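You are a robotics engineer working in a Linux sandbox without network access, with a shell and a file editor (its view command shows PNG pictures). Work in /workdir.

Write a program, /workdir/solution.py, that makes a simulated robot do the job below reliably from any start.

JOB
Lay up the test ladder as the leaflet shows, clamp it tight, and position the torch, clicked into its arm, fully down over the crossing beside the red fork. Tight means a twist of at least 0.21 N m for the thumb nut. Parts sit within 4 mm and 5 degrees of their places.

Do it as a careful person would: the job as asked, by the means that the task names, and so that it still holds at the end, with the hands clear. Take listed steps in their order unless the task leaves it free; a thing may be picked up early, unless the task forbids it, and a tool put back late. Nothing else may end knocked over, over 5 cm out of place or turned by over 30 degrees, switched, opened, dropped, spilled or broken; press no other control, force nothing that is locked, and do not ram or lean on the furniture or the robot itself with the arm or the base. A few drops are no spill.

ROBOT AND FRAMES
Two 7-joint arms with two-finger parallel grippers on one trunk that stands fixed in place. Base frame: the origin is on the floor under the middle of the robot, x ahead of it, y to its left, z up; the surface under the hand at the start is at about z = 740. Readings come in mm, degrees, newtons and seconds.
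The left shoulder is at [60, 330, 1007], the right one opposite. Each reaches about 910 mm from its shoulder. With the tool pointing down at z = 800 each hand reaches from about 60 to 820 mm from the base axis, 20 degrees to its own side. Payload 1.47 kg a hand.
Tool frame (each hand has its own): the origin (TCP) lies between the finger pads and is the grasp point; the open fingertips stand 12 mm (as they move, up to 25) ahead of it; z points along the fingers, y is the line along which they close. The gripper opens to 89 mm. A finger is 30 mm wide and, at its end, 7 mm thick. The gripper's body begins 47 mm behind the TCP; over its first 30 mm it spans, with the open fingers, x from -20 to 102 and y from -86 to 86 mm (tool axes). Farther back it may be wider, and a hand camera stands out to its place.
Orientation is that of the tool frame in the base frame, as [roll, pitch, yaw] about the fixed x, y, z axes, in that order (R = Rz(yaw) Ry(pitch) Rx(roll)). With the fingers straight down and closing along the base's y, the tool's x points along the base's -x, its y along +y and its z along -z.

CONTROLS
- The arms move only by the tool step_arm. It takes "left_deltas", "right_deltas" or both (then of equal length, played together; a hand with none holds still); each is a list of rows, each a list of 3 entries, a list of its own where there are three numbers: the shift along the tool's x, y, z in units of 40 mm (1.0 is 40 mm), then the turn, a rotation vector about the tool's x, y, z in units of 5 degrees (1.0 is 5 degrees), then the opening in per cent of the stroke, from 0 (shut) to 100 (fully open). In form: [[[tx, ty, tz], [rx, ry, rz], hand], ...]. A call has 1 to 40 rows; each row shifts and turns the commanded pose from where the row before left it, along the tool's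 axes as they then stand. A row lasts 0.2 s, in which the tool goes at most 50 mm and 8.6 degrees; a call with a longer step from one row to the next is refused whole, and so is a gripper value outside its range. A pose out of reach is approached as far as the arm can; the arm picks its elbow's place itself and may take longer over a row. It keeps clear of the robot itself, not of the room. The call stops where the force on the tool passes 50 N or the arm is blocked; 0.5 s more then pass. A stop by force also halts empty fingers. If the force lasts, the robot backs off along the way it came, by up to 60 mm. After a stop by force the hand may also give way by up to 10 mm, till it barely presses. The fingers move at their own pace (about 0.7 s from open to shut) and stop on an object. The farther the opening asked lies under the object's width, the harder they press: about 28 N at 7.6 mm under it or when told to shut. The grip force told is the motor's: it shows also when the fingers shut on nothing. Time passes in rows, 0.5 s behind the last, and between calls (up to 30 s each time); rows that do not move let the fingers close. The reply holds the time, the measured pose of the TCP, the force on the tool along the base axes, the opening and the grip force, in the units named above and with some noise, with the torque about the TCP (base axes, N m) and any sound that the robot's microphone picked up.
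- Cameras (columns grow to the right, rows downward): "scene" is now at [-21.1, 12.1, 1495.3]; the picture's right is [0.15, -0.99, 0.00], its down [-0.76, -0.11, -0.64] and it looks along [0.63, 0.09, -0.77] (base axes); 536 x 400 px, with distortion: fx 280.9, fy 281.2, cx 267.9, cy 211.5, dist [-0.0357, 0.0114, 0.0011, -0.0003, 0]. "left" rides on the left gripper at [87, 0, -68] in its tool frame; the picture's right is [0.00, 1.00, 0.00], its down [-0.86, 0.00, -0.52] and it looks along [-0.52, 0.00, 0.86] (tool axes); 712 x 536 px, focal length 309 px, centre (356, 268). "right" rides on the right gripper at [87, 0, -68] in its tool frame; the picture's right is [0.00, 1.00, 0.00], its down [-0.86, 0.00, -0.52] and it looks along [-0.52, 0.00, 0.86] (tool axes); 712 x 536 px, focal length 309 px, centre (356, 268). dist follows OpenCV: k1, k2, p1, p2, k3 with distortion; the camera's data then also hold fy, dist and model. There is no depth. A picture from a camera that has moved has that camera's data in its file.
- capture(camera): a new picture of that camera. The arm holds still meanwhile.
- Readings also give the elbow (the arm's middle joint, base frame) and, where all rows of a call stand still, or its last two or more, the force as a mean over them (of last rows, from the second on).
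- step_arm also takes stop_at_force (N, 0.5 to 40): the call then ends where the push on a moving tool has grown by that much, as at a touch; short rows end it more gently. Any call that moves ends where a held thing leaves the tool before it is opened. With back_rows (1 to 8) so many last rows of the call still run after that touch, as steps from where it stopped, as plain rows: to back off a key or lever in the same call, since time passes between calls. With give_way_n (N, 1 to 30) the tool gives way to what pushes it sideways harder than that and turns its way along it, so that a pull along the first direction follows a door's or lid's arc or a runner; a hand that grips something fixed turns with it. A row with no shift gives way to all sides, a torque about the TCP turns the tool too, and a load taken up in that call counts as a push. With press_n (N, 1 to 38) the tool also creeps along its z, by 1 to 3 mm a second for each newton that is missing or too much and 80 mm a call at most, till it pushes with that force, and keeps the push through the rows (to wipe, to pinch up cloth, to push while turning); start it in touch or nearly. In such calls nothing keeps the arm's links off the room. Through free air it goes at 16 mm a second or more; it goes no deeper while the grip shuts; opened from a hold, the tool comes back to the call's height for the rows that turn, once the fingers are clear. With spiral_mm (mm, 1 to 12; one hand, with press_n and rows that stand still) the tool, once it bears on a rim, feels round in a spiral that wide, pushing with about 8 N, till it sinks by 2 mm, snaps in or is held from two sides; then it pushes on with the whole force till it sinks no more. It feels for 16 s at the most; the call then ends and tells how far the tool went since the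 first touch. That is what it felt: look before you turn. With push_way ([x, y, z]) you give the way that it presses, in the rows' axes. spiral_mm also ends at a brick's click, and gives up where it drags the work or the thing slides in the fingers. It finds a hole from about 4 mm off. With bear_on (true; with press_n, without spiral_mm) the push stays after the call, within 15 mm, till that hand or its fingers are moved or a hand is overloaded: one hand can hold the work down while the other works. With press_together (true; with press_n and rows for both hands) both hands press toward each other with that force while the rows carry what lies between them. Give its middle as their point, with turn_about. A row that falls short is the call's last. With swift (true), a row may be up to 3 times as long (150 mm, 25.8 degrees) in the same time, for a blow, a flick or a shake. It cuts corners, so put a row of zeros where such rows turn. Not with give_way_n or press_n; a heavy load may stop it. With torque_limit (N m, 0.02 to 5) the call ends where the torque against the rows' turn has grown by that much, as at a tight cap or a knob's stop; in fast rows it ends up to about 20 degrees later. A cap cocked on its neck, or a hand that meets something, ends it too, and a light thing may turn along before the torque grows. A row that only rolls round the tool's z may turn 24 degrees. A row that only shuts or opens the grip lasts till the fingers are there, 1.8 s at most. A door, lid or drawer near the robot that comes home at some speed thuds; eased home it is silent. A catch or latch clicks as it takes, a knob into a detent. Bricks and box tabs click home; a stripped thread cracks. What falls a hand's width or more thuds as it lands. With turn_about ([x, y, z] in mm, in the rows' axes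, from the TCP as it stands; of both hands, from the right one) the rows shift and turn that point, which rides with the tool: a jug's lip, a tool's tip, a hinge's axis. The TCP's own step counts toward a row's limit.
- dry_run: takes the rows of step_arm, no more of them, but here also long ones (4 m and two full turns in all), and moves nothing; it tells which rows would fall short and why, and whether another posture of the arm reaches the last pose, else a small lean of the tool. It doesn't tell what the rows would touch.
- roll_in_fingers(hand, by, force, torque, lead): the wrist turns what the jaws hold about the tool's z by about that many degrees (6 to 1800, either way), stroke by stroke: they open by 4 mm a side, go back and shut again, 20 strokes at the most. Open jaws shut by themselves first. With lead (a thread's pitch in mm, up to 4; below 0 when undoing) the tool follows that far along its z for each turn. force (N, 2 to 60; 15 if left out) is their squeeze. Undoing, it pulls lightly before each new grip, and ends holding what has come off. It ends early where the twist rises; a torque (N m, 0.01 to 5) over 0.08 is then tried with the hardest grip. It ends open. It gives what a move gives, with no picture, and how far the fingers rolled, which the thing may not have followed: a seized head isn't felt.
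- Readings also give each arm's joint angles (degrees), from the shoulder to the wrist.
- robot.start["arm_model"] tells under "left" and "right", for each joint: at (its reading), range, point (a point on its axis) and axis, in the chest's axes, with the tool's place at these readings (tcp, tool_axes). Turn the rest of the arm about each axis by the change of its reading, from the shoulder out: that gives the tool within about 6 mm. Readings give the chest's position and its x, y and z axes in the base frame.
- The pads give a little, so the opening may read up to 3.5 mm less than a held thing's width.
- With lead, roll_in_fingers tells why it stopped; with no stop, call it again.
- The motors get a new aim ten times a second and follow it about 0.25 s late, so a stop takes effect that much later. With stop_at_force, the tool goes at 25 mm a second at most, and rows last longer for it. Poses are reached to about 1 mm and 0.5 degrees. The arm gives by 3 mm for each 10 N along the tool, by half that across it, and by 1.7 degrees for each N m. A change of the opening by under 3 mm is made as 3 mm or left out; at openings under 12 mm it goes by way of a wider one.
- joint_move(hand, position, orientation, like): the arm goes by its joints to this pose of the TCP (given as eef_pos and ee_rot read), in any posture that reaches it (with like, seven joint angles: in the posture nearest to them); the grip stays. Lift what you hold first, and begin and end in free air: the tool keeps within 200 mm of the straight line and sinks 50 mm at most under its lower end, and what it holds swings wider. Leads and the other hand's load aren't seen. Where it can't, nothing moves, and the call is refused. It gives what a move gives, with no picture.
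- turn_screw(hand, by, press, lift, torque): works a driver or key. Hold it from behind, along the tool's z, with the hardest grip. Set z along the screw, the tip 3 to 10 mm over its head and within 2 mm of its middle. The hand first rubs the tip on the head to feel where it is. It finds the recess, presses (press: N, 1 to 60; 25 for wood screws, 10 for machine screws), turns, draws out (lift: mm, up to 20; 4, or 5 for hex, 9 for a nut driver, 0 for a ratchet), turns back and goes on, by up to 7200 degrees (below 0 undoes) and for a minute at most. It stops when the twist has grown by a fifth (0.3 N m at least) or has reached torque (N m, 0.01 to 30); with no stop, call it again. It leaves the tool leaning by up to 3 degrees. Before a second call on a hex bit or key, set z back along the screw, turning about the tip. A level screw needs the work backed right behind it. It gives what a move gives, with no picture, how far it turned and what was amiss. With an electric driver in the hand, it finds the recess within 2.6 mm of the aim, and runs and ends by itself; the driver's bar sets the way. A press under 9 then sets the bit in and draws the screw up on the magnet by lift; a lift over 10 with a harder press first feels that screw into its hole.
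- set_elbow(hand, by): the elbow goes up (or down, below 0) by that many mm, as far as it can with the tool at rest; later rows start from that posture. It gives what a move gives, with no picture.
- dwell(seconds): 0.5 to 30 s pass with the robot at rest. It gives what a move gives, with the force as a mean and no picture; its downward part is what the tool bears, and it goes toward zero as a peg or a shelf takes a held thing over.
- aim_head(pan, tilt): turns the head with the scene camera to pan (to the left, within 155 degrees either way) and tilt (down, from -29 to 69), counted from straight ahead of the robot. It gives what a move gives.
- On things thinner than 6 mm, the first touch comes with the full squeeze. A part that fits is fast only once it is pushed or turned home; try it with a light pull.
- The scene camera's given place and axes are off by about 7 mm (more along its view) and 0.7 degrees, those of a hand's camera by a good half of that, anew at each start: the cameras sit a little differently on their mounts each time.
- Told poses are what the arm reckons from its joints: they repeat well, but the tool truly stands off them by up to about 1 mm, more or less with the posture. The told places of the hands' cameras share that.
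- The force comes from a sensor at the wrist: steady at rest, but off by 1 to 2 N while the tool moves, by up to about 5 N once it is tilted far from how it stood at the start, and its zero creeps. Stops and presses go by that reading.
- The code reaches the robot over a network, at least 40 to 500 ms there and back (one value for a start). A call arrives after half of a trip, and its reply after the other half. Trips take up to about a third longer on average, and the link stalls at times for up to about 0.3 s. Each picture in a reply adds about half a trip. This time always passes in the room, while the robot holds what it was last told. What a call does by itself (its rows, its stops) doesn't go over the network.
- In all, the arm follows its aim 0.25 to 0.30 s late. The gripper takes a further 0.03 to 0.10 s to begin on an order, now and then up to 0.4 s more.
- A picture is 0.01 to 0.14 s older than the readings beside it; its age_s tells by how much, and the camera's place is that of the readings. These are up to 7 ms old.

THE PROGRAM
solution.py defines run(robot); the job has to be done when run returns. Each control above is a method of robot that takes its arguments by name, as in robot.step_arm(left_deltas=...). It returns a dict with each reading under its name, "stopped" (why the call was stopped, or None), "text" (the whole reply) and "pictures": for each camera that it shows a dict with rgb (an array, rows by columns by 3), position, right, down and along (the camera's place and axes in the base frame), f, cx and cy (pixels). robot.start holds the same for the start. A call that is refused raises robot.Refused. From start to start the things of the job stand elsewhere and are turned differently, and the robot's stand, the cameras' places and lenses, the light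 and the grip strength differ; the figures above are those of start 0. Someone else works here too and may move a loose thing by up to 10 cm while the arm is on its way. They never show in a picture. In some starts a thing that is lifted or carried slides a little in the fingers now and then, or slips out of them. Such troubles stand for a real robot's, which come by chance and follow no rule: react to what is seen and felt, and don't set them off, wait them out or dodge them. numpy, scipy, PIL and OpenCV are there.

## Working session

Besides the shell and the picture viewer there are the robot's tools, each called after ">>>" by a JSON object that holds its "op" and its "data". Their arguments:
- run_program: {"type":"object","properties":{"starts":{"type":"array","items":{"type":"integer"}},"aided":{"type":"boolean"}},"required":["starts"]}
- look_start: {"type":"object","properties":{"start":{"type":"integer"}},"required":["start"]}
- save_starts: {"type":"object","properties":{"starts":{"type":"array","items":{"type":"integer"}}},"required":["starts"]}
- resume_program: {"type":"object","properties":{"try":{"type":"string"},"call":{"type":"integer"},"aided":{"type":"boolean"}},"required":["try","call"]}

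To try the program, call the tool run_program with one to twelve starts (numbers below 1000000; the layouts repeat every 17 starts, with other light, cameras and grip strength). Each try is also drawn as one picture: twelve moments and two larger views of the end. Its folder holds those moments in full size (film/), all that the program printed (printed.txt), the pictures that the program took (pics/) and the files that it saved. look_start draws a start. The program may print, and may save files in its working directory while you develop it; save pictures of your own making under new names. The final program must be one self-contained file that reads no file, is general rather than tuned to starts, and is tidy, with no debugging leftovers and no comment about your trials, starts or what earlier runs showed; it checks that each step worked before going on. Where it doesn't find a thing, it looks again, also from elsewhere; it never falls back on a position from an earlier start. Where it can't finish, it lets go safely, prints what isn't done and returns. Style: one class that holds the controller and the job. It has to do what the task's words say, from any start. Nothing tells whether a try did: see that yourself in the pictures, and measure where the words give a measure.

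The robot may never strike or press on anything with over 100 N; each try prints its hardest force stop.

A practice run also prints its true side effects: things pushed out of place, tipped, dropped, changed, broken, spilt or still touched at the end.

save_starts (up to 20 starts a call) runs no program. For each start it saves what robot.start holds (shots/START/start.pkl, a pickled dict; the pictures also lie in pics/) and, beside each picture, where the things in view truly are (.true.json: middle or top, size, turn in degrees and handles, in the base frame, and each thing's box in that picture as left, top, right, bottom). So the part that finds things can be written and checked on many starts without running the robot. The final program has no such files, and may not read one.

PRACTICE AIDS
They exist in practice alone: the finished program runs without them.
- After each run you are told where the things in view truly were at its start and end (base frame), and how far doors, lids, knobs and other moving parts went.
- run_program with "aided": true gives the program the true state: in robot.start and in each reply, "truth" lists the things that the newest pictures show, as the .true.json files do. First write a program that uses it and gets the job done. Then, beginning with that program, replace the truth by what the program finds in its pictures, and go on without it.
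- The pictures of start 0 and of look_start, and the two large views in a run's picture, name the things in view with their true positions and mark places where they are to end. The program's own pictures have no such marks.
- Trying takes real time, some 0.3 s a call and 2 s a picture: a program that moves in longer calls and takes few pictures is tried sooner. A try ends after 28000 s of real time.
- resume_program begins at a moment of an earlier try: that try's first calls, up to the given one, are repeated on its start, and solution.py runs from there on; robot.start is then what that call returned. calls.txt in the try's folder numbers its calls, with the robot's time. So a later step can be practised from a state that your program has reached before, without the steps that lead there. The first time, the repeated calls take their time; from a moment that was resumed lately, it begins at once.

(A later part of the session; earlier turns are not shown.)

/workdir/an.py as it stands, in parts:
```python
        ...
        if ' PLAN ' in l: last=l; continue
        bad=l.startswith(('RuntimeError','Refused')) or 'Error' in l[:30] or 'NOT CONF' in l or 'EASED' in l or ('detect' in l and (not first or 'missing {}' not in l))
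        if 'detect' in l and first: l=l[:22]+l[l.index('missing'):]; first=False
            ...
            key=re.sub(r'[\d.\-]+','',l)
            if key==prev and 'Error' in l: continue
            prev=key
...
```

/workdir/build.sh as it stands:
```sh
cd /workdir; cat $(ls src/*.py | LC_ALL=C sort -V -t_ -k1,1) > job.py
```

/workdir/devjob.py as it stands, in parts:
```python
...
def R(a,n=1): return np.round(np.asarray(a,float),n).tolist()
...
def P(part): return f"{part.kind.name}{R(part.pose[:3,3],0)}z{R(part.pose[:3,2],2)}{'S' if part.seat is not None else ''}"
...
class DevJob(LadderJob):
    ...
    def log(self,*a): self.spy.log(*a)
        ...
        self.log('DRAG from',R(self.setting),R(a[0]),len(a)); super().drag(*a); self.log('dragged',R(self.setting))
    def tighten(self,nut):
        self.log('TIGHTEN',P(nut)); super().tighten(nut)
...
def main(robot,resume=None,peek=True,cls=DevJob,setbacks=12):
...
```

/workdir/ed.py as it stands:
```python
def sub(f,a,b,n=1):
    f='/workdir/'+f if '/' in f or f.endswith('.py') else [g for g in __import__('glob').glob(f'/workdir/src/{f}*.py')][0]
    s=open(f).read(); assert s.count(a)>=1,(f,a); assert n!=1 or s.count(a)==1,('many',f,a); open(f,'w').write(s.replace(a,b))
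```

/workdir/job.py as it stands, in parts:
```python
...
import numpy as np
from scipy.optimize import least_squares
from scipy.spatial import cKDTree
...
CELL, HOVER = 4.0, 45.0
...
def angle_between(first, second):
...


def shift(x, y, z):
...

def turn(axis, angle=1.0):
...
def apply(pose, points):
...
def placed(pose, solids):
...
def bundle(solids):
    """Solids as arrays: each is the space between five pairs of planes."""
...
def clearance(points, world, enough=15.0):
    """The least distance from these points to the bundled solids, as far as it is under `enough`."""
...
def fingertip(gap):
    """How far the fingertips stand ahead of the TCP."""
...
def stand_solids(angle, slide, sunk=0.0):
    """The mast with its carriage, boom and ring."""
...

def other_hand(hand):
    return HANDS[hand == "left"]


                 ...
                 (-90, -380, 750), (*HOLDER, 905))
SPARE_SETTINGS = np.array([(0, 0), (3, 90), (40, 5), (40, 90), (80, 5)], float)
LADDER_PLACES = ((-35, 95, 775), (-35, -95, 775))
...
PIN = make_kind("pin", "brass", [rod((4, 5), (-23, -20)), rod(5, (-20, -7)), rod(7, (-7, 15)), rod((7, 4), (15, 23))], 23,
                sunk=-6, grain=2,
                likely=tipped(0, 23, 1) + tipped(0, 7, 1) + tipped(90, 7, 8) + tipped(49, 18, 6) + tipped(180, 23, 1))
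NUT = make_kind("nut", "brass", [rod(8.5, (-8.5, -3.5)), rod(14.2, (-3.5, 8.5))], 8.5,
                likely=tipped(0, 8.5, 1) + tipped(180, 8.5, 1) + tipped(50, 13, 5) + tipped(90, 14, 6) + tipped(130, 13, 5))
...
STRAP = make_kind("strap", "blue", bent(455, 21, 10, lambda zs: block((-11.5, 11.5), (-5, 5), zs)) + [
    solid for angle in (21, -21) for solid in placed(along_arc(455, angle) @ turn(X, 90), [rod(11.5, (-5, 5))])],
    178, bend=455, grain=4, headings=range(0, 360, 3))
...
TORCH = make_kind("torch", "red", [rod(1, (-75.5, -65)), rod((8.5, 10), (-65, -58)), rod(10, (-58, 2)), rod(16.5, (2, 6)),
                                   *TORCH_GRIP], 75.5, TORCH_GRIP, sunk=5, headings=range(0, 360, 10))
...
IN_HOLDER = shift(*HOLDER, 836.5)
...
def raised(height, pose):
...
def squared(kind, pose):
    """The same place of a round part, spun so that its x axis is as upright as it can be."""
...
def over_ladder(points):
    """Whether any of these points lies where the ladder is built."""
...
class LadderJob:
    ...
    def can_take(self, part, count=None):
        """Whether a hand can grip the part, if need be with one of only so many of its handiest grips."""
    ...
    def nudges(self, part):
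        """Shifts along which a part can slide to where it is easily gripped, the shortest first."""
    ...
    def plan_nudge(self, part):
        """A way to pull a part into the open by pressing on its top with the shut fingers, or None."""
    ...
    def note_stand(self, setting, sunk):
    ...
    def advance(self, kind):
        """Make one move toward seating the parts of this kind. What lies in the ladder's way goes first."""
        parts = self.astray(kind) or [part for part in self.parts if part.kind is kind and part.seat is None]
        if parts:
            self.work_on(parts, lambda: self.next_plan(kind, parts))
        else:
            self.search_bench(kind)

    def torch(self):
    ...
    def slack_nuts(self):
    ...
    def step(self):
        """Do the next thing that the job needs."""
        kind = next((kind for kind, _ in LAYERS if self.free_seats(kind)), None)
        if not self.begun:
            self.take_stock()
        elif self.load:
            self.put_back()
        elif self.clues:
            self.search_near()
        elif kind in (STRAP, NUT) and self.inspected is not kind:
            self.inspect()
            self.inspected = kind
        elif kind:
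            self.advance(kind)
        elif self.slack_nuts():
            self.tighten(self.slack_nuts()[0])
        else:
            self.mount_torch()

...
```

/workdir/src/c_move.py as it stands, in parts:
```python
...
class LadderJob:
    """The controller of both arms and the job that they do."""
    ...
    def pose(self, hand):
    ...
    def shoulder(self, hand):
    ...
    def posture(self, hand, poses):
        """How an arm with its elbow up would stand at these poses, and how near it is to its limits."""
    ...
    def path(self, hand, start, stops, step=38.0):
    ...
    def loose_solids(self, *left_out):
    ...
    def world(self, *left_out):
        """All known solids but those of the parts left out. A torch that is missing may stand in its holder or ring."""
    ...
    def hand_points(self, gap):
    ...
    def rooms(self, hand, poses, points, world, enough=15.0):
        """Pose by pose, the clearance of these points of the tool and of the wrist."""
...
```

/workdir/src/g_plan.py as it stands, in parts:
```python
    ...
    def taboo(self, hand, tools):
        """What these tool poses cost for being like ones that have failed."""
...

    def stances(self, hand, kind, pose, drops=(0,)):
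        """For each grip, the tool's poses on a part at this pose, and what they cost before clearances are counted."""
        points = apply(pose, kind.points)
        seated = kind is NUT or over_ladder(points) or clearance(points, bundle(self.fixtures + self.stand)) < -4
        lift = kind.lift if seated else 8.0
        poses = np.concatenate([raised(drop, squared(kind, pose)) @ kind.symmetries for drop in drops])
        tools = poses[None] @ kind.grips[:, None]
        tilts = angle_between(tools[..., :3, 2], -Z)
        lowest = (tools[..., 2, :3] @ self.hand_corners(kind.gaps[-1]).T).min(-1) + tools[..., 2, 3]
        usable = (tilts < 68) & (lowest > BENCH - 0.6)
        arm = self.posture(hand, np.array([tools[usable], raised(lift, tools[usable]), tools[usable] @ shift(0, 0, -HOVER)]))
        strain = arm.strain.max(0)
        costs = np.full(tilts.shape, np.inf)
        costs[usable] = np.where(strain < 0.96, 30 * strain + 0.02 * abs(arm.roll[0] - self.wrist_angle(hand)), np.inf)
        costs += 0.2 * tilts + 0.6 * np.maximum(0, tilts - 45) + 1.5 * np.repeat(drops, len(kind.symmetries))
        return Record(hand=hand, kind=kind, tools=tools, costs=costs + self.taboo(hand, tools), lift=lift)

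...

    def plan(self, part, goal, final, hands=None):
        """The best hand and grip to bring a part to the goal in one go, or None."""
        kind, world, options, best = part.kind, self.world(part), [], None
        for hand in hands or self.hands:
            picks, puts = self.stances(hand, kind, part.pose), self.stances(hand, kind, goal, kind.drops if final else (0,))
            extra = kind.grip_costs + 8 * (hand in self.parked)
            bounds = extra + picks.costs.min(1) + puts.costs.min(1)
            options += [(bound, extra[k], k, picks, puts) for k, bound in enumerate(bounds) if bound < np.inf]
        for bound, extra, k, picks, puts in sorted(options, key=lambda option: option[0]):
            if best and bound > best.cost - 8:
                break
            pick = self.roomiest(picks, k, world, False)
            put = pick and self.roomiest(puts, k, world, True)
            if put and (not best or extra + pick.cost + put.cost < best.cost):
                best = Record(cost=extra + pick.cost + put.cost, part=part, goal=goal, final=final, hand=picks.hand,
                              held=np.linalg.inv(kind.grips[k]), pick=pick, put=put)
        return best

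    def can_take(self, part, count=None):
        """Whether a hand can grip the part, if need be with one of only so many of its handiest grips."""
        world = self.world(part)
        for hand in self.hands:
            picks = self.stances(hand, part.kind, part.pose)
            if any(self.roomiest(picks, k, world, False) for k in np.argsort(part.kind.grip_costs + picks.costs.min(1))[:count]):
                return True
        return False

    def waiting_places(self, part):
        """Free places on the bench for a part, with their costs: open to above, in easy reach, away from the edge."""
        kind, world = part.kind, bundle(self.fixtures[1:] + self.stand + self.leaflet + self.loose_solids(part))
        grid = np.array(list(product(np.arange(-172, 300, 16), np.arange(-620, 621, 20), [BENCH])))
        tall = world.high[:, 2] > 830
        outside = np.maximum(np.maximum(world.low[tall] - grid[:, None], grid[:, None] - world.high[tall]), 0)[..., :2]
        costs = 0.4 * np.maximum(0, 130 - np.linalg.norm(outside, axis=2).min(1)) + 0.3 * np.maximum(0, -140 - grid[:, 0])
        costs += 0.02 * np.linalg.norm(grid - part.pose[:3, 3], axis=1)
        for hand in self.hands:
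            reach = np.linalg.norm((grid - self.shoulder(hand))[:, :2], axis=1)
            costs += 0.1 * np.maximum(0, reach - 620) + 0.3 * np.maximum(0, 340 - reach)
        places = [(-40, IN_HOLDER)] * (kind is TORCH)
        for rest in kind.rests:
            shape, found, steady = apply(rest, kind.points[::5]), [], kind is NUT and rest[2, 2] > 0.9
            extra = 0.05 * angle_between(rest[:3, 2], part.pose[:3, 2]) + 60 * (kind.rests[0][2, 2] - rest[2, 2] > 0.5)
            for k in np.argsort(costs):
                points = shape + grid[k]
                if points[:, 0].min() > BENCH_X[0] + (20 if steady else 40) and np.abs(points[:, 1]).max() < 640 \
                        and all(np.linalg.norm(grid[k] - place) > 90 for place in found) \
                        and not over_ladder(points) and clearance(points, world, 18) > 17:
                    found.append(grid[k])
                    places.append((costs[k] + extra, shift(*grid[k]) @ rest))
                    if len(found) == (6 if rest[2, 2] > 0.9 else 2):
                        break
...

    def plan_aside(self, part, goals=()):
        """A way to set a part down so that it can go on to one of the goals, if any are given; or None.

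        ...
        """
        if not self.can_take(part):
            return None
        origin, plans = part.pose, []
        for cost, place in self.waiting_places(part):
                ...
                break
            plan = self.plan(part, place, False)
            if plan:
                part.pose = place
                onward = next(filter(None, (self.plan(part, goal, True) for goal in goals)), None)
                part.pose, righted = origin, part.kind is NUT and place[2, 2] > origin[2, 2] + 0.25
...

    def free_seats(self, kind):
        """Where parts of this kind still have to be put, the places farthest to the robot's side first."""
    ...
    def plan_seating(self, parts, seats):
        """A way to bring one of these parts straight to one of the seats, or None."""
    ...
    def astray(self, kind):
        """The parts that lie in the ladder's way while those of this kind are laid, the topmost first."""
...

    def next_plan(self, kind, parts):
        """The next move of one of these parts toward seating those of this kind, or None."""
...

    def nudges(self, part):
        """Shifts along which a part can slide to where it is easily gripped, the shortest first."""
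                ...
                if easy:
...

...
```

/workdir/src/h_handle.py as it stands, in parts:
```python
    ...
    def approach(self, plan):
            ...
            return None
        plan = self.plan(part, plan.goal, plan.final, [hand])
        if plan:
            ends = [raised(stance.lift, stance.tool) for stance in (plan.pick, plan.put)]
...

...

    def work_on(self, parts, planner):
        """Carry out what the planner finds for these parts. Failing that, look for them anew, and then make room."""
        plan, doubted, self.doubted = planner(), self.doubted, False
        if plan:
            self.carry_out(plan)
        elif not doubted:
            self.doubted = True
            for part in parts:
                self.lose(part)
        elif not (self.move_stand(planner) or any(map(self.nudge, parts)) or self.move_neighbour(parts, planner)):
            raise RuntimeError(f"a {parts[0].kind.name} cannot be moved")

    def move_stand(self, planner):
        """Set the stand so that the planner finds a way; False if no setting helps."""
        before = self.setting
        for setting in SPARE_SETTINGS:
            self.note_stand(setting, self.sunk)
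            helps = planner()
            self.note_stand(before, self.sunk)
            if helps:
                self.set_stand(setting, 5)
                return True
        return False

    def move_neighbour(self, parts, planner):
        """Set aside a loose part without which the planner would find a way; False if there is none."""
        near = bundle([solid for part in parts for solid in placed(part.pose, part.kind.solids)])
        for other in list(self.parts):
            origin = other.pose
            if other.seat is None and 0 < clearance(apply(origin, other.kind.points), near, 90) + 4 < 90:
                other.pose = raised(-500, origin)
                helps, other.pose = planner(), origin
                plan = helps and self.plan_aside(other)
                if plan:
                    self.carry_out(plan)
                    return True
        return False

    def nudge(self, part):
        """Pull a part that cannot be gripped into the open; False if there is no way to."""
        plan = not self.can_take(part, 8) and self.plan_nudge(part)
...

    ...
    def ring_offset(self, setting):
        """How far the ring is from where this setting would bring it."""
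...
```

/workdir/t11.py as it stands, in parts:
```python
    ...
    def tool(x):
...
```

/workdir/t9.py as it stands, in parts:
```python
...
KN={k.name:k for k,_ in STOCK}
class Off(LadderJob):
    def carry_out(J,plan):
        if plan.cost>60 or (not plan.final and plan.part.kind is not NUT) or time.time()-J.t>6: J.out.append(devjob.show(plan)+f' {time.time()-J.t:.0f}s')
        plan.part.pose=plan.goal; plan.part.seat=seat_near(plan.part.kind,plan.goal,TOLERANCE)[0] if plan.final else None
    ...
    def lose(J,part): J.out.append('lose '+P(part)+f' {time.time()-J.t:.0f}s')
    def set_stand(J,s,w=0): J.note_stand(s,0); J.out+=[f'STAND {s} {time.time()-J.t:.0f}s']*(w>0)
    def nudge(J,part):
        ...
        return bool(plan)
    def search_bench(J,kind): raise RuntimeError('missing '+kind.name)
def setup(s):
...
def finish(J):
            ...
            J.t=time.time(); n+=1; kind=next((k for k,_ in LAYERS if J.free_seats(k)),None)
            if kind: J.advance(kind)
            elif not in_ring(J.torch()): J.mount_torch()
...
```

```bash
cd /workdir; cat > t13.py <<'E'
from t9 import *
for s,c in ((11,(118,-215,753)),(6,(110,-170,759))):
    J=setup(s); part=min(J.parts,key=lambda p:np.linalg.norm(p.pose[:3,3]-c)); print(s,P(part),J.hands,[R(J.shoulder(h)) for h in J.hands], 'leaflet',R(J.leaflet[0].corners.min(0)),R(J.leaflet[0].corners.max(0)))
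    print([P(p) for p in J.parts if np.linalg.norm(p.pose[:3,3]-c)<200])
    J.parts=[p for p in J.parts if p is part or p.kind is TORCH]
    for away in (0,1):
        J.torch().pose=raised(-500*away,IN_HOLDER)
        for st in SPARE_SETTINGS:
            J.note_stand(st,0); t=time.time(); n=J.plan_nudge(part)
            print(' torch away',away,st,'take',J.can_take(part),'ways',len(list(J.nudges(part))) if not st.any() else '', 'nudge',n and (R(n.way),n.hand,R(n.tool[:3,2],2)),round(time.time()-t))
E
python3 t13.py
```

```text
11 nut[118.0, -215.0, 753.0]z[0.71, 0.05, 0.71] ['left', 'right'] [[-533.7, 201.1, 1006.7], [-533.9, -459.4, 1008.1]] leaflet [227.1, -137.6, 710.2] [489.7, 340.8, 1005.6]
['torch[140.0, -150.0, 836.0]z[0.0, 0.0, 1.0]', 'nut[118.0, -215.0, 753.0]z[0.71, 0.05, 0.71]']
 torch away 0 [0. 0.] take False ways 0 nudge None 4
 torch away 0 [ 3. 90.] take False ways  nudge None 4
 torch away 0 [40.  5.] take False ways  nudge None 5
 torch away 0 [40. 90.] take False ways  nudge None 5
 torch away 0 [80.  5.] take False ways  nudge None 5
 torch away 1 [0. 0.] take False ways 0 nudge None 7
 torch away 1 [ 3. 90.] take False ways  nudge None 4
 torch away 1 [40.  5.] take False ways  nudge None 5
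 torch away 1 [40. 90.] take False ways  nudge None 4
 torch away 1 [80.  5.] take False ways  nudge None 4
6 pin[110.0, -170.0, 759.0]z[0.75, 0.03, 0.66] ['left', 'right'] [[-484.5, 150.7, 1006.4], [-483.4, -509.7, 1007.7]] leaflet [203.8, -179.6, 710.6] [447.9, 292.3, 1005.8]
['nut[-2.0, -135.0, 769.0]z[0.0, -0.0, 1.0]', 'torch[140.0, -150.0, 836.0]z[0.0, 0.0, 1.0]', 'pin[110.0, -170.0, 759.0]z[0.75, 0.03, 0.66]']
 torch away 0 [0. 0.] take False ways 0 nudge None 6
 torch away 0 [ 3. 90.] take False ways  nudge None 5
 torch away 0 [40.  5.] take False ways  nudge None 4
 torch away 0 [40. 90.] take False ways  nudge None 4
 torch away 0 [80.  5.] take False ways  nudge ([10.0, -17.3, 0.0], 'right', [-0.32, 0.56, -0.77]) 4
 torch away 1 [0. 0.] take False ways 1 nudge ([-0.0, -20.0, 0.0], 'left', [-0.0, -0.0, -1.0]) 4
 torch away 1 [ 3. 90.] take False ways  nudge ([-0.0, -20.0, 0.0], 'left', [-0.0, -0.0, -1.0]) 3
 torch away 1 [40.  5.] take False ways  nudge ([-0.0, -20.0, 0.0], 'left', [-0.0, -0.0, -1.0]) 3
 torch away 1 [40. 90.] take False ways  nudge ([-0.0, -20.0, 0.0], 'left', [-0.0, -0.0, -1.0]) 3
 torch away 1 [80.  5.] take False ways  nudge ([10.0, -17.3, 0.0], 'left', [-0.0, -0.0, -1.0]) 4
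```

```bash
cd /workdir; cat > t14.py <<'E'
from t9 import *
for s,c in ((11,(118,-215,753)),(6,(110,-170,759))):
    J=setup(s); part=min(J.parts,key=lambda p:np.linalg.norm(p.pose[:3,3]-c)); print(s,P(part))
    J.parts=[p for p in J.parts if p is part or p.kind is TORCH]
    pts=apply(part.pose,part.kind.points); top=part.pose[:3,3].copy(); top[2]=pts[np.linalg.norm((pts-top)[:,:2],axis=1)<10,2].max()
    combos=[(l,t,y) for l in (0,8,16,24,32,45) for t in (range(0,360,30) if l else [0]) for y in range(0,360,20)]
    tools=np.array([shift(*top)@turn(Z,t)@turn(Y,l)@turn(Z,y-t)@turn(Y,180)@shift(0,0,-fingertip(0)) for l,t,y in combos])
    for away in (0,1):
        J.torch().pose=raised(-500*away,IN_HOLDER)
        for st in ((0,0),(3,90),(45,50),(85,50),(108,5)):
            J.note_stand(np.array(st,float),0); w=J.world(part); o=[]
            for h in J.hands:
                stn=J.posture(h,tools).strain; ok=np.flatnonzero(stn<.96)
                r=np.array(list(J.rooms(h,tools[ok],J.hand_points(0),w,8))); k=np.argsort(-r)[:2]
                o.append(f"{h[0]} {len(ok)} n>1.5:{(r>1.5).sum()} "+' '.join(f'{combos[ok[i]]}r{r[i]:.1f}s{stn[ok[i]]:.2f}' for i in k))
            print('  away',away,st,*o,flush=True)
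E
python3 t14.py
```

```text
11 nut[118.0, -215.0, 753.0]z[0.71, 0.05, 0.71]
  away 0 (0, 0) l 247 n>1.5:0 (45, 120, 200)r0.1s0.46 (45, 150, 280)r-0.5s0.73 r 523 n>1.5:0 (45, 120, 200)r0.1s0.47 (45, 150, 280)r-0.5s0.17
  away 0 (3, 90) l 247 n>1.5:0 (45, 120, 200)r0.1s0.46 (45, 150, 280)r-0.5s0.73 r 523 n>1.5:0 (45, 120, 200)r0.1s0.47 (45, 150, 280)r-0.5s0.17
  away 0 (45, 50) l 247 n>1.5:0 (45, 120, 200)r0.1s0.46 (32, 120, 220)r-3.2s0.15 r 523 n>1.5:0 (45, 120, 200)r0.1s0.47 (16, 300, 160)r-1.0s0.82
  away 0 (85, 50) l 247 n>1.5:0 (16, 120, 200)r-4.5s0.74 (16, 120, 260)r-5.7s0.74 r 523 n>1.5:0 (45, 270, 0)r-1.2s0.76 (8, 300, 60)r-1.9s0.63
  away 0 (108, 5) l 247 n>1.5:0 (32, 150, 340)r-4.7s0.92 (32, 150, 160)r-4.7s0.89 r 523 n>1.5:0 (8, 300, 160)r-1.2s0.63 (8, 300, 60)r-2.3s0.63
  away 1 (0, 0) l 247 n>1.5:11 (32, 120, 40)r4.1s0.41 (24, 120, 20)r3.8s0.51 r 523 n>1.5:10 (24, 120, 20)r3.8s0.84 (24, 120, 200)r3.8s0.29
  away 1 (3, 90) l 247 n>1.5:11 (24, 120, 20)r3.8s0.51 (24, 120, 200)r3.8s0.16 r 523 n>1.5:10 (24, 120, 20)r3.8s0.84 (24, 120, 200)r3.8s0.29
  away 1 (45, 50) l 247 n>1.5:9 (24, 120, 200)r3.8s0.16 (32, 120, 20)r3.7s0.84 r 523 n>1.5:10 (24, 120, 200)r3.8s0.29 (32, 120, 20)r3.7s0.71
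  away 1 (85, 50) l 247 n>1.5:1 (24, 120, 260)r1.9s0.16 (16, 120, 200)r1.3s0.74 r 523 n>1.5:2 (8, 90, 80)r2.3s0.78 (24, 120, 260)r1.9s0.29
  away 1 (108, 5) l 247 n>1.5:0 (32, 150, 340)r-4.7s0.92 (32, 150, 160)r-4.7s0.89 r 523 n>1.5:0 (8, 300, 160)r-1.2s0.63 (8, 90, 240)r-1.3s0.78
6 pin[110.0, -170.0, 759.0]z[0.75, 0.03, 0.66]
  away 0 (0, 0) l 672 n>1.5:23 (45, 180, 300)r6.3s0.58 (45, 180, 160)r5.7s0.58 r 626 n>1.5:32 (45, 180, 300)r6.3s0.53 (45, 150, 140)r6.0s0.13
  away 0 (3, 90) l 672 n>1.5:23 (45, 180, 300)r6.3s0.58 (45, 180, 160)r5.7s0.58 r 626 n>1.5:39 (45, 180, 300)r6.3s0.53 (45, 150, 140)r6.0s0.13
  away 0 (45, 50) l 672 n>1.5:13 (24, 150, 220)r4.3s0.82 (32, 180, 240)r4.3s0.59 r 626 n>1.5:29 (45, 150, 140)r6.0s0.13 (32, 150, 320)r5.8s0.00
  away 0 (85, 50) l 672 n>1.5:0 (8, 210, 240)r0.1s0.00 (8, 210, 180)r-1.9s0.00 r 626 n>1.5:6 (45, 300, 120)r4.5s0.85 (45, 300, 220)r4.3s0.85
  away 0 (108, 5) l 672 n>1.5:0 (45, 120, 120)r-3.8s0.54 (24, 150, 40)r-4.4s0.82 r 626 n>1.5:6 (45, 300, 220)r4.3s0.85 (45, 300, 120)r3.1s0.85
  away 1 (0, 0) l 672 n>1.5:68 (45, 180, 180)r6.7s0.58 (32, 180, 300)r6.5s0.84 r 626 n>1.5:77 (32, 180, 280)r7.6s0.50 (45, 180, 180)r6.7s0.53
  away 1 (3, 90) l 672 n>1.5:68 (45, 180, 180)r6.7s0.58 (32, 180, 300)r6.5s0.84 r 626 n>1.5:87 (32, 180, 280)r7.2s0.50 (45, 180, 180)r6.7s0.53
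  away 1 (45, 50) l 672 n>1.5:49 (24, 150, 220)r4.3s0.82 (32, 180, 240)r4.3s0.59 r 626 n>1.5:73 (45, 150, 140)r6.0s0.13 (32, 150, 320)r5.8s0.00
  away 1 (85, 50) l 672 n>1.5:14 (8, 210, 220)r4.3s0.00 (8, 180, 220)r4.2s0.00 r 626 n>1.5:23 (45, 300, 300)r4.5s0.85 (45, 300, 120)r4.5s0.85
  away 1 (108, 5) l 672 n>1.5:0 (8, 330, 200)r-2.2s0.86 (45, 90, 0)r-2.4s0.71 r 626 n>1.5:9 (45, 300, 220)r4.3s0.85 (45, 300, 300)r3.1s0.85
```

```bash
cd /workdir; cat > t15.py <<'E'
from t9 import *
from scipy.optimize import differential_evolution
def tool_of(kind,pose,v):
    ang,spin,place,across,behind=v
    return pose@turn(Z,spin)@shift(0,0,place)@turn(Y,180+ang)@shift(across,0,behind-fingertip(kind.width))
for s,c,pl in ((6,(110,-170,759),(-4,13)),(11,(118,-215,753),(-1,6)),(15,(46,25,769),(-1,6)),(13,(129,-225,748),(-1,6))):
    J=setup(s); part=min(J.parts,key=lambda p:np.linalg.norm(p.pose[:3,3]-c)); print(s,P(part)); kind=part.kind
    J.parts=[p for p in J.parts if p is part or p.kind is TORCH and s in (6,11)]
    J.missing=lambda k:0
    for away,st in ((0,(0,0)),(1,(0,0)),(0,(85,50)),(1,(85,50)))[:4 if s in(6,11) else 1]:
        if s in (6,11): J.torch().pose=raised(-500*away,IN_HOLDER)
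        J.note_stand(np.array(st,float),0); w=J.world(part); pts=J.hand_points(kind.gaps[-1])
        def f(v,det=False):
            t=tool_of(kind,part.pose,v)
            s_=min(J.posture(h,t).strain for h in J.hands)
            r=min(clearance(apply(t@shift(0,0,-b),pts),w,6) for b in (0,15))
            return (r,s_,t) if det else -r+100*max(0,s_-.93)
        t0=time.time(); r=differential_evolution(f,[(-180,180),(0,360),pl,(-12.5,12.5),(1.5,8)],maxiter=45,popsize=24,seed=1,polish=False,tol=0)
        a,b,t=f(r.x,True); print('  away',away,st,'room',R(a),'strain',R(b,2),R(r.x),'z',R(t[:3,2],2),'x',R(t[:3,0],2),round(time.time()-t0),flush=True)
E
python3 t15.py
```

```text
6 pin[110.0, -170.0, 759.0]z[0.75, 0.03, 0.66]
  away 0 (0, 0) room 1.7 strain 0.07 [-72.5, 342.8, 12.5, 11.6, 1.6] z [0.4, 0.06, -0.91] x [-0.91, -0.05, -0.41] 17
  away 1 (0, 0) room 2.2 strain 0.0 [56.1, 163.2, 12.6, -12.2, 1.5] z [0.13, 0.05, -0.99] x [0.99, 0.07, 0.13] 15
  away 0 (85, 50) room 0.7 strain 0.91 [36.1, 208.9, -2.9, -11.8, 1.6] z [-0.37, 0.43, -0.83] x [0.77, 0.64, -0.01] 17
  away 1 (85, 50) room -0.7 strain 0.69 [-54.0, 304.6, 4.1, 12.4, 1.5] z [0.02, -0.47, -0.88] x [-0.94, 0.3, -0.18] 19
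11 nut[118.0, -215.0, 753.0]z[0.71, 0.05, 0.71]
  away 0 (0, 0) room 4.0 strain 1.0 [24.4, 342.5, 5.8, 10.2, 1.7] z [-0.93, 0.03, -0.36] x [-0.35, 0.18, 0.92] 18
  away 1 (0, 0) room -0.1 strain 0.16 [87.1, 143.8, 4.3, 7.3, 1.5] z [0.6, -0.49, -0.64] x [0.74, 0.02, 0.68] 17
  away 0 (85, 50) room 5.9 strain 0.92 [43.8, 209.6, 6.0, 12.3, 1.7] z [-0.13, 0.38, -0.92] x [0.88, 0.46, 0.07] 14
  away 1 (85, 50) room 6.0 strain 0.93 [43.8, 209.7, 6.0, 12.5, 1.5] z [-0.13, 0.38, -0.92] x [0.88, 0.46, 0.07] 15
15 nut[46.0, 25.0, 769.0]z[0.0, -0.0, 1.0]
  away 0 (0, 0) room 3.6 strain 0.0 [-0.4, 113.9, 2.4, 12.5, 1.9] z [-0.0, 0.01, -1.0] x [0.41, -0.91, -0.01] 13
13 nut[129.0, -225.0, 748.0]z[-0.0, 0.0, 1.0]
  away 0 (0, 0) room 2.8 strain 0.0 [-2.0, 225.7, 4.4, 12.5, 3.4] z [-0.02, -0.02, -1.0] x [0.7, 0.71, -0.03] 16
```

```bash
cd /workdir; python3 -c "import scipy; print(scipy.__version__)"; python3 - <<'E'
from ed import sub
sub('a1','import least_squares','import differential_evolution, least_squares')
sub('a1','''SPARE_SETTINGS = np.array([(0, 0), (3, 90), (40, 5), (40, 90), (80, 5)], float)''','''HOME_SETTING, SPARE_SETTINGS = np.array([1.0, 4.0]), np.array([(2.0, 90.0), (45.0, 50.0), (85.0, 50.0)])''')
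sub('a1','''def other_hand(hand):''','''def first_of(findings):
    return next(filter(None, findings), None)


def other_hand(hand):''')
sub('g_','''    def stances(self, hand, kind, pose, drops=(0,)):
        """For each grip, the tool's poses on a part at this pose, and what they cost before clearances are counted."""
        points = apply(pose, kind.points)
        seated = kind is NUT or over_ladder(points) or clearance(points, bundle(self.fixtures + self.stand)) < -4
        lift = kind.lift if seated else 8.0
        poses = np.concatenate([raised(drop, squared(kind, pose)) @ kind.symmetries for drop in drops])
        tools = poses[None] @ kind.grips[:, None]
''','''    def lift(self, kind, pose):
        """How far a part at this pose has to go straight up before it is free."""
        points = apply(pose, kind.points)
        seated = kind is NUT or over_ladder(points) or clearance(points, bundle(self.fixtures + self.stand)) < -4
        return kind.lift if seated else 8.0

    def stances(self, hand, kind, grips, pose, drops=(0,)):
        """For each grip, the tool's poses on a part at this pose, and what they cost before clearances are counted."""
        lift = self.lift(kind, pose)
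        poses = np.concatenate([raised(drop, squared(kind, pose)) @ kind.symmetries for drop in drops])
        tools = poses[None] @ grips[:, None]
''')
sub('g_','''    def plan(self, part, goal, final, hands=None):
        """The best hand and grip to bring a part to the goal in one go, or None."""
        kind, world, options, best = part.kind, self.world(part), [], None
        for hand in hands or self.hands:
            picks, puts = self.stances(hand, kind, part.pose), self.stances(hand, kind, goal, kind.drops if final else (0,))
            extra = kind.grip_costs + 8 * (hand in self.parked)
''','''    def plan(self, part, goal, final, hands=None, own=None):
        """The best hand and grip to bring a part to the goal in one go, or None. It may have grips of its `own`."""
        kind, world, options, best = part.kind, self.world(part), [], None
        grips, grip_costs = (own or kind).grips, (own or kind).grip_costs
        for hand in hands or self.hands:
            picks = self.stances(hand, kind, grips, part.pose)
            puts = self.stances(hand, kind, grips, goal, kind.drops if final else (0,))
            extra = grip_costs + 8 * (hand in self.parked)
''')
sub('g_','''held=np.linalg.inv(kind.grips[k]), pick=pick, put=put)''','''held=np.linalg.inv(grips[k]), pick=pick, put=put, own=own)''')
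sub('g_','''picks = self.stances(hand, part.kind, part.pose)''','''picks = self.stances(hand, part.kind, part.kind.grips, part.pose)''')
sub('g_','''        kind, world = part.kind, bundle(self.fixtures[1:] + self.stand + self.leaflet + self.loose_solids(part))
''','''        kind = part.kind
        world = bundle(self.fixtures[1:] + self.stand + stand_solids(*HOME_SETTING) + self.leaflet + self.loose_solids(part))
''')
sub('g_','''    def plan_aside(self, part, goals=()):''','''    def plan_aside(self, part, goals=(), own=None):''')
sub('g_','''        if not self.can_take(part):
            return None
        origin, plans''','''        if not (own or self.can_take(part)):
            return None
        origin, plans''')
sub('g_','''plan = self.plan(part, place, False)''','''plan = self.plan(part, place, False, own=own)''')
sub('g_','''onward = next(filter(None, (self.plan(part, goal, True) for goal in goals)), None)''','''onward = first_of(self.plan(part, goal, True) for goal in goals)''')
s=open('src/g_plan.py').read()
i=s.index('    def next_plan(self, kind, parts):'); j=s.index('    def nudges(self, part):')
s=s[:i]+'''    def next_plan(self, kind, astray, loose):
        """The next move of a part that is astray, or else of a loose one of this kind, toward its seat; or None."""
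        seats = self.free_seats(kind)
        for parts, goals in ((astray, []), (loose, seats[:2])):
            plan = self.plan_seating([part for part in parts if part.kind is kind and self.can_take(part)], seats)
            plan = plan or first_of(self.plan_aside(part, goals) for part in parts)
            if plan:
                return plan
        return None

    def improvise(self, part, hands):
        """A grip made to measure for a pin or nut in a tight spot, or None. It may hold by the fingers' very corners."""
        kind, world, lift = part.kind, self.world(part), self.lift(part.kind, part.pose)
        base, points = squared(kind, part.pose), self.hand_points(kind.gaps[-1])
        low, high = np.unique(max(kind.solids, key=lambda solid: solid.corners[:, 0].max()).corners[:, 2])

        def grip(place, spin, lean, across, behind):
            return shift(0, 0, place) @ turn(Z, spin) @ turn(Y, lean) @ shift(across, 0, behind - fingertip(kind.width))

        def shortfall(values):
            tool, (place, _, _, across, behind) = base @ grip(*values), values
            poses = np.array([raised(height, tool) @ shift(0, 0, -back) for height, back in ((0, 0), (lift, 0), (1.5, 20), (1.5, HOVER))])
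            strain, hand = min((self.posture(hand, poses).strain.max() + min(1, self.taboo(hand, tool) / 70), hand) for hand in hands)
            hold = min(15 - abs(across), behind, place - low + 1, high - place + 1)
            awkward = 30 * max(0, strain - 0.9) + 0.5 * max(0, angle_between(tool[:3, 2], -Z) - 65)
            return awkward - min(hold - 0.7, *self.rooms(hand, poses, points, world, 5))

        best = differential_evolution(shortfall, [(low, high), (0, 360), (0, 360), (-13, 13), (1.5, 8)],
                                      maxiter=60, popsize=24, tol=0, polish=False, seed=len(self.failures))
        return Record(grips=grip(*best.x)[None], grip_costs=np.zeros(1)) if best.fun < -1.05 else None

    def plan_pluck(self, part):
        """A way to get a pin or nut that no usual grip can take out into the open, or None."""
        own = part.kind in (PIN, NUT) and not self.can_take(part) and self.improvise(part, self.hands)
        return self.plan_aside(part, own=own) if own else None

'''+s[j:]
open('src/g_plan.py','w').write(s)
s=open('src/h_handle.py').read()
i=s.index('    def work_on(self, parts, planner):'); j=s.index('    def nudge(self, part):')
s=s[:i]+'''    def work_on(self, parts, planner):
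        """Carry out what the planner finds for these parts. Failing that, look for them anew, and then make room."""
        def plucking():
            return first_of(map(self.plan_pluck, parts))

        plan, doubted, self.doubted = planner(), self.doubted, False
        if not (plan or doubted):
            self.doubted = True
            for part in parts:
                self.lose(part)
            return
        plan = (plan or self.plan_neighbour(parts, planner) or self.swing_aside(planner)
                or plucking() or self.swing_aside(plucking))
        if not (plan or any(map(self.nudge, parts))):
            raise RuntimeError(f"a {parts[0].kind.name} cannot be moved")
        if plan:
            self.carry_out(plan)

    def plan_neighbour(self, parts, planner):
        """A way to set aside a loose part without which the planner would find a way for these, or None."""
        near = bundle([solid for part in parts for solid in placed(part.pose, part.kind.solids)])
        for other in self.parts:
            origin = other.pose
            if other.seat is None and -4 < clearance(apply(origin, other.kind.points), near, 90) < 90:
                other.pose = raised(-500, origin)
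                helps, other.pose = planner(), origin
                plan = helps and self.plan_aside(other)
                if plan:
                    return plan
        return None

    def swing_aside(self, planner):
        """Set the stand so that the planner finds a way, and return that; None if no setting helps."""
        before = self.setting
        for setting in SPARE_SETTINGS:
            self.note_stand(setting, self.sunk)
            helps = planner()
            self.note_stand(before, self.sunk)
            if helps:
                self.set_stand(setting, 4)
                return planner()
        return None

'''+s[j:]
open('src/h_handle.py','w').write(s)
sub('h_','''        plan = self.plan(part, plan.goal, plan.final, [hand])
''','''        plan = self.plan(part, plan.goal, plan.final, [hand], plan.own and self.improvise(part, [hand]))
''')
sub('i_','''        parts = self.astray(kind) or [part for part in self.parts if part.kind is kind and part.seat is None]
        if parts:
            self.work_on(parts, lambda: self.next_plan(kind, parts))
''','''        astray = self.astray(kind)
        loose = [part for part in self.parts if part.kind is kind and part.seat is None and (kind is PIN or not astray)]
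        if astray or loose:
            self.work_on(astray or loose, lambda: self.next_plan(kind, astray, loose))
''')
sub('i_','''        elif kind in (STRAP, NUT) and''','''        elif (kind or self.slack_nuts()) and self.ring_offset(HOME_SETTING) > 20:
            self.set_stand(HOME_SETTING, 10)
        elif kind in (STRAP, NUT) and''')
sub('./t9.py',"            if kind: J.advance(kind)","            if kind and J.ring_offset(HOME_SETTING)>20: J.note_stand(HOME_SETTING,0)\n            if kind: J.advance(kind)")
sub('./t9.py',"if plan.cost>60 or","if plan.own: J.out.append('OWN '+str(R(plan.pick.tool[:3,2],2)))\n        if plan.cost>70 or plan.own or")
sub('./t9.py',"    def search_bench","    def improvise(J,*a):\n        t=time.time(); r=LadderJob.improvise(J,*a); J.out.append(f'  improvise {J.setting} {bool(r)} {BEST[0].fun:.1f} {R(BEST[0].x)} {time.time()-t:.0f}s'); return r\n    def search_bench")
sub('./t9.py',"class Off","BEST=[0]; DE=job.differential_evolution\ndef de(*a,**k):\n    BEST[0]=DE(*a,**k); return BEST[0]\njob.differential_evolution=de\nclass Off")
E
sh build.sh; export OMP_NUM_THREADS=1 OPENBLAS_NUM_THREADS=1; (timeout 550 python3 t9.py 6 11  > /tmp/a.txt 2>&1 & timeout 550 python3 t9.py 15 13 > /tmp/b.txt 2>&1; wait); cat /tmp/a.txt /tmp/b.txt | sed 's/\.0\b//g' | cut -c1-190
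```

```text
1.16.1
6 22 moves 190 s
   pin[-44, 246, 747]z[-0.06, 1, -0.03] ASIDE->[-140, -240, 763] l C99 [t30 g26 c11] [t62 g24 c45 d0] 4s
   lose pin[110, -170, 759]z[0.75, 0.03, 0.66] 4s
     improvise [0. 0.] False -0.6 [-6.7, 1.6, 278.3, 12.5, 1.6] 50s
     improvise [ 2. 90.] True -1.6 [13.2, 182.2, 108.4, 12.6, 2.4] 45s
   STAND [ 2. 90.] 118s
     improvise [ 2. 90.] True -1.6 [13.2, 182.2, 108.4, 12.6, 2.4] 45s
   OWN [0.39, 0.05, -0.92]
   pin[110, -170, 759]z[0.75, 0.03, 0.66] ASIDE->[-140, -520, 747] l C156 [t23 g20 c23] [t22 g24 c9 d0] 165s
   pin[-140, -520, 747]z[0.71, 0.71, 0]->[-0, -115, 767] r C73 [t36 g26 c13] [t54 g24 c45 d7] 1s
11 22 moves 162 s
   pin[-70, 242, 746]z[0.07, 1, -0.01] ASIDE->[-156, -240, 763] l C93 [t37 g26 c12] [t54 g24 c33 d0] 2s
   lose nut[118, -215, 753]z[0.71, 0.05, 0.71] 1s
     improvise [0. 0.] False 0.2 [6, 149.8, 202.3, 11.5, 3.5] 35s
     improvise [ 2. 90.] False -0.4 [5.4, 28.1, 209, -7.5, 4.1] 36s
     improvise [45. 50.] True -2.7 [6.1, 39.9, 226, 11.5, 3.4] 36s
   STAND [45. 50.] 113s
     improvise [45. 50.] True -2.7 [6.1, 39.9, 226, 11.5, 3.4] 36s
   OWN [-0.13, 0.45, -0.88]
   nut[118, -215, 753]z[0.71, 0.05, 0.71] ASIDE->[-172, 60, 748] r C118 [t28 g42 c35] [t46 g39 c15 d0] 150s
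15 22 moves 66 s
   torch[138, -33, 774]z[-1, -0, 0.01] ASIDE->[140, -150, 836] l C37 [t38 g44 c8] [t54 g44 c23 d0] 1s
   lose nut[46, 25, 769]z[0, -0, 1] 3s
     improvise [0. 0.] True -3.2 [-0.3, 79, 179.9, 11.1, 4.3] 30s
   OWN [-0, 0, -1]
   nut[46, 25, 769]z[0, -0, 1] ASIDE->[-172, -180, 748] l C69 [t0 g42 c13] [t0 g39 c1 d0] 41s
13 20 moves 37 s
   lose nut[129, -225, 748]z[-0, 0, 1] 7s
   STAND [ 2. 90.] 12s
   nut[129, -225, 748]z[-0, 0, 1]->[-46, -163, 808] r C31 [t8 g42 c13] [t8 g39 c2 d0] 17s
   torch[211, 13, 756]z[0.65, -0.76, -0.01] ASIDE->[148, -440, 754] r C108 [t22 g44 c33] [t18 g44 c5 d0] 1s
```

```bash
cd /workdir; python3 - <<'E'
from ed import sub
sub('g_','''            tool, (place, _, _, across, behind) = base @ grip(*values), values
            poses = np.array([raised(height, tool) @ shift(0, 0, -back) for height, back in ((0, 0), (lift, 0), (1.5, 20), (1.5, HOVER))])
            strain, hand = min((self.posture(hand, poses).strain.max() + min(1, self.taboo(hand, tool) / 70), hand) for hand in hands)
            hold = min(15 - abs(across), behind, place - low + 1, high - place + 1)
            awkward = 30 * max(0, strain - 0.9) + 0.5 * max(0, angle_between(tool[:3, 2], -Z) - 65)
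            return awkward - min(hold - 0.7, *self.rooms(hand, poses, points, world, 5))

        best = differential_evolution(shortfall, [(low, high), (0, 360), (0, 360), (-13, 13), (1.5, 8)],
                                      maxiter=60, popsize=24, tol=0, polish=False, seed=len(self.failures))
''','''            tool, (place, _, _, across, behind) = base @ grip(*values), values
            if angle_between(tool[:3, 2], -Z) > 66:
                return 99.0
            poses = np.array([raised(lift, tool), *(tool @ shift(0, 0, -back) for back in (0, 20, HOVER))])
            strain, hand = min((self.posture(hand, poses).strain.max() + min(1, self.taboo(hand, tool) / 70), hand)
                               for hand in hands)
            hold = min(15 - abs(across), behind, place - low + 1, high - place + 1)
            return 30 * max(0, strain - 0.9) - min(hold - 0.7, *self.rooms(hand, poses, points, world, 5))

        bounds, chance = np.array([(low, high), (0, 360), (0, 360), (-13, 13), (1.5, 8)]), np.random.default_rng(0)
        trials = chance.uniform(*bounds.T, (9000, 5))
        trials[:, 3:] = np.column_stack([chance.choice((-12, 0, 12), len(trials)), np.full(len(trials), 3)])
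        trials = np.array(sorted(trials, key=shortfall)[:45]) + chance.normal(size=(45, 5)) * (0, 0, 0, 0.4, 0.4)
        best = min((differential_evolution(shortfall, bounds, init=group, maxiter=40, tol=0, polish=False, seed=0)
                    for group in (trials[:15], trials[15::2], trials[16::2])), key=lambda result: result.fun)
''')
sub('./t9.py',"    BEST[0]=DE(*a,**k); return BEST[0]","    r=DE(*a,**k); BEST.append(r); del BEST[:-3]; return r")
sub('./t9.py',"{BEST[0].fun:.1f} {R(BEST[0].x)}","{[R(b.fun) for b in BEST]} {R(min(BEST,key=lambda b:b.fun).x)}")
E
sh build.sh; export OMP_NUM_THREADS=1 OPENBLAS_NUM_THREADS=1; (timeout 550 python3 t9.py 6 15  > /tmp/a.txt 2>&1 & timeout 550 python3 t9.py 11 > /tmp/b.txt 2>&1; wait); cat /tmp/a.txt /tmp/b.txt | sed 's/\.0\b//g' | cut -c1-190
```

```text
6 22 moves 68 s
   pin[-44, 246, 747]z[-0.06, 1, -0.03] ASIDE->[-140, -240, 763] l C99 [t30 g26 c11] [t62 g24 c45 d0] 4s
   lose pin[110, -170, 759]z[0.75, 0.03, 0.66] 3s
     improvise [0. 0.] True [-1.6, -1.1, -0.9] [13.2, 181.9, 108.7, 12.7, 2.5] 27s
   OWN [0.39, 0.05, -0.92]
   pin[110, -170, 759]z[0.75, 0.03, 0.66] ASIDE->[-140, -520, 747] l C156 [t23 g20 c23] [t23 g24 c9 d0] 46s
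   pin[-140, -520, 747]z[0.71, 0.71, 0]->[-0, -115, 767] r C73 [t36 g26 c13] [t54 g24 c45 d7] 1s
15 22 moves 53 s
   torch[138, -33, 774]z[-1, -0, 0.01] ASIDE->[140, -150, 836] l C37 [t38 g44 c8] [t54 g44 c23 d0] 1s
   lose nut[46, 25, 769]z[0, -0, 1] 2s
     improvise [0. 0.] True [-3.2, -3, -3] [1.6, 79, 179.8, 11.1, 4.2] 20s
   OWN [-0, 0, -1]
   nut[46, 25, 769]z[0, -0, 1] ASIDE->[-172, -180, 748] l C69 [t0 g42 c13] [t0 g39 c1 d0] 31s
11 22 moves 124 s
   pin[-70, 242, 746]z[0.07, 1, -0.01] ASIDE->[-156, -240, 763] l C93 [t37 g26 c12] [t54 g24 c33 d0] 2s
   lose nut[118, -215, 753]z[0.71, 0.05, 0.71] 1s
     improvise [0. 0.] False [0.7, 2.5, 0.3] [6, 152, 202.9, 11, 3.9] 26s
     improvise [ 2. 90.] False [-0.3, -0.4, -0.4] [5.4, 32.1, 219.2, 10, 4.1] 27s
     improvise [45. 50.] True [-1.4, -2.6, -2.4] [6, 39.8, 225.8, 10.8, 3.4] 27s
   STAND [45. 50.] 86s
     improvise [45. 50.] True [-1.4, -2.6, -2.4] [6, 39.8, 225.8, 10.8, 3.4] 27s
   OWN [-0.13, 0.45, -0.88]
   nut[118, -215, 753]z[0.71, 0.05, 0.71] ASIDE->[-172, 60, 748] r C118 [t28 g42 c35] [t46 g39 c14 d0] 114s
```

```bash
cd /workdir; cat > solution.py <<'E'
import sys; sys.path.insert(0,'/workdir')
import devjob
def run(robot): devjob.main(robot)
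E
python3 - <<'E'
from ed import sub
sub('./devjob.py','''    def tighten(self,nut):''','''    def improvise(self,*a):
        r=super().improvise(*a); self.log('IMPROVISE',P(a[0]),bool(r)); return r
    def lose(self,part):
        self.log('lose',P(part)); super().lose(part)
    def nudge(self,part):
        self.log('NUDGE?',P(part)); r=super().nudge(part); self.log('nudged',r); return r
    def tighten(self,nut):''')
sub('./an.py',"bad=l.startswith(('RuntimeError','Refused'))","bad=any(w in l for w in('SETBACK','IMPROVISE','NUDGE','nudged','thud'))")
sub('./an.py',"if key==prev and 'Error' in l","if key==prev and 'SETBACK' in l")
E
```

```text
(no output)
```

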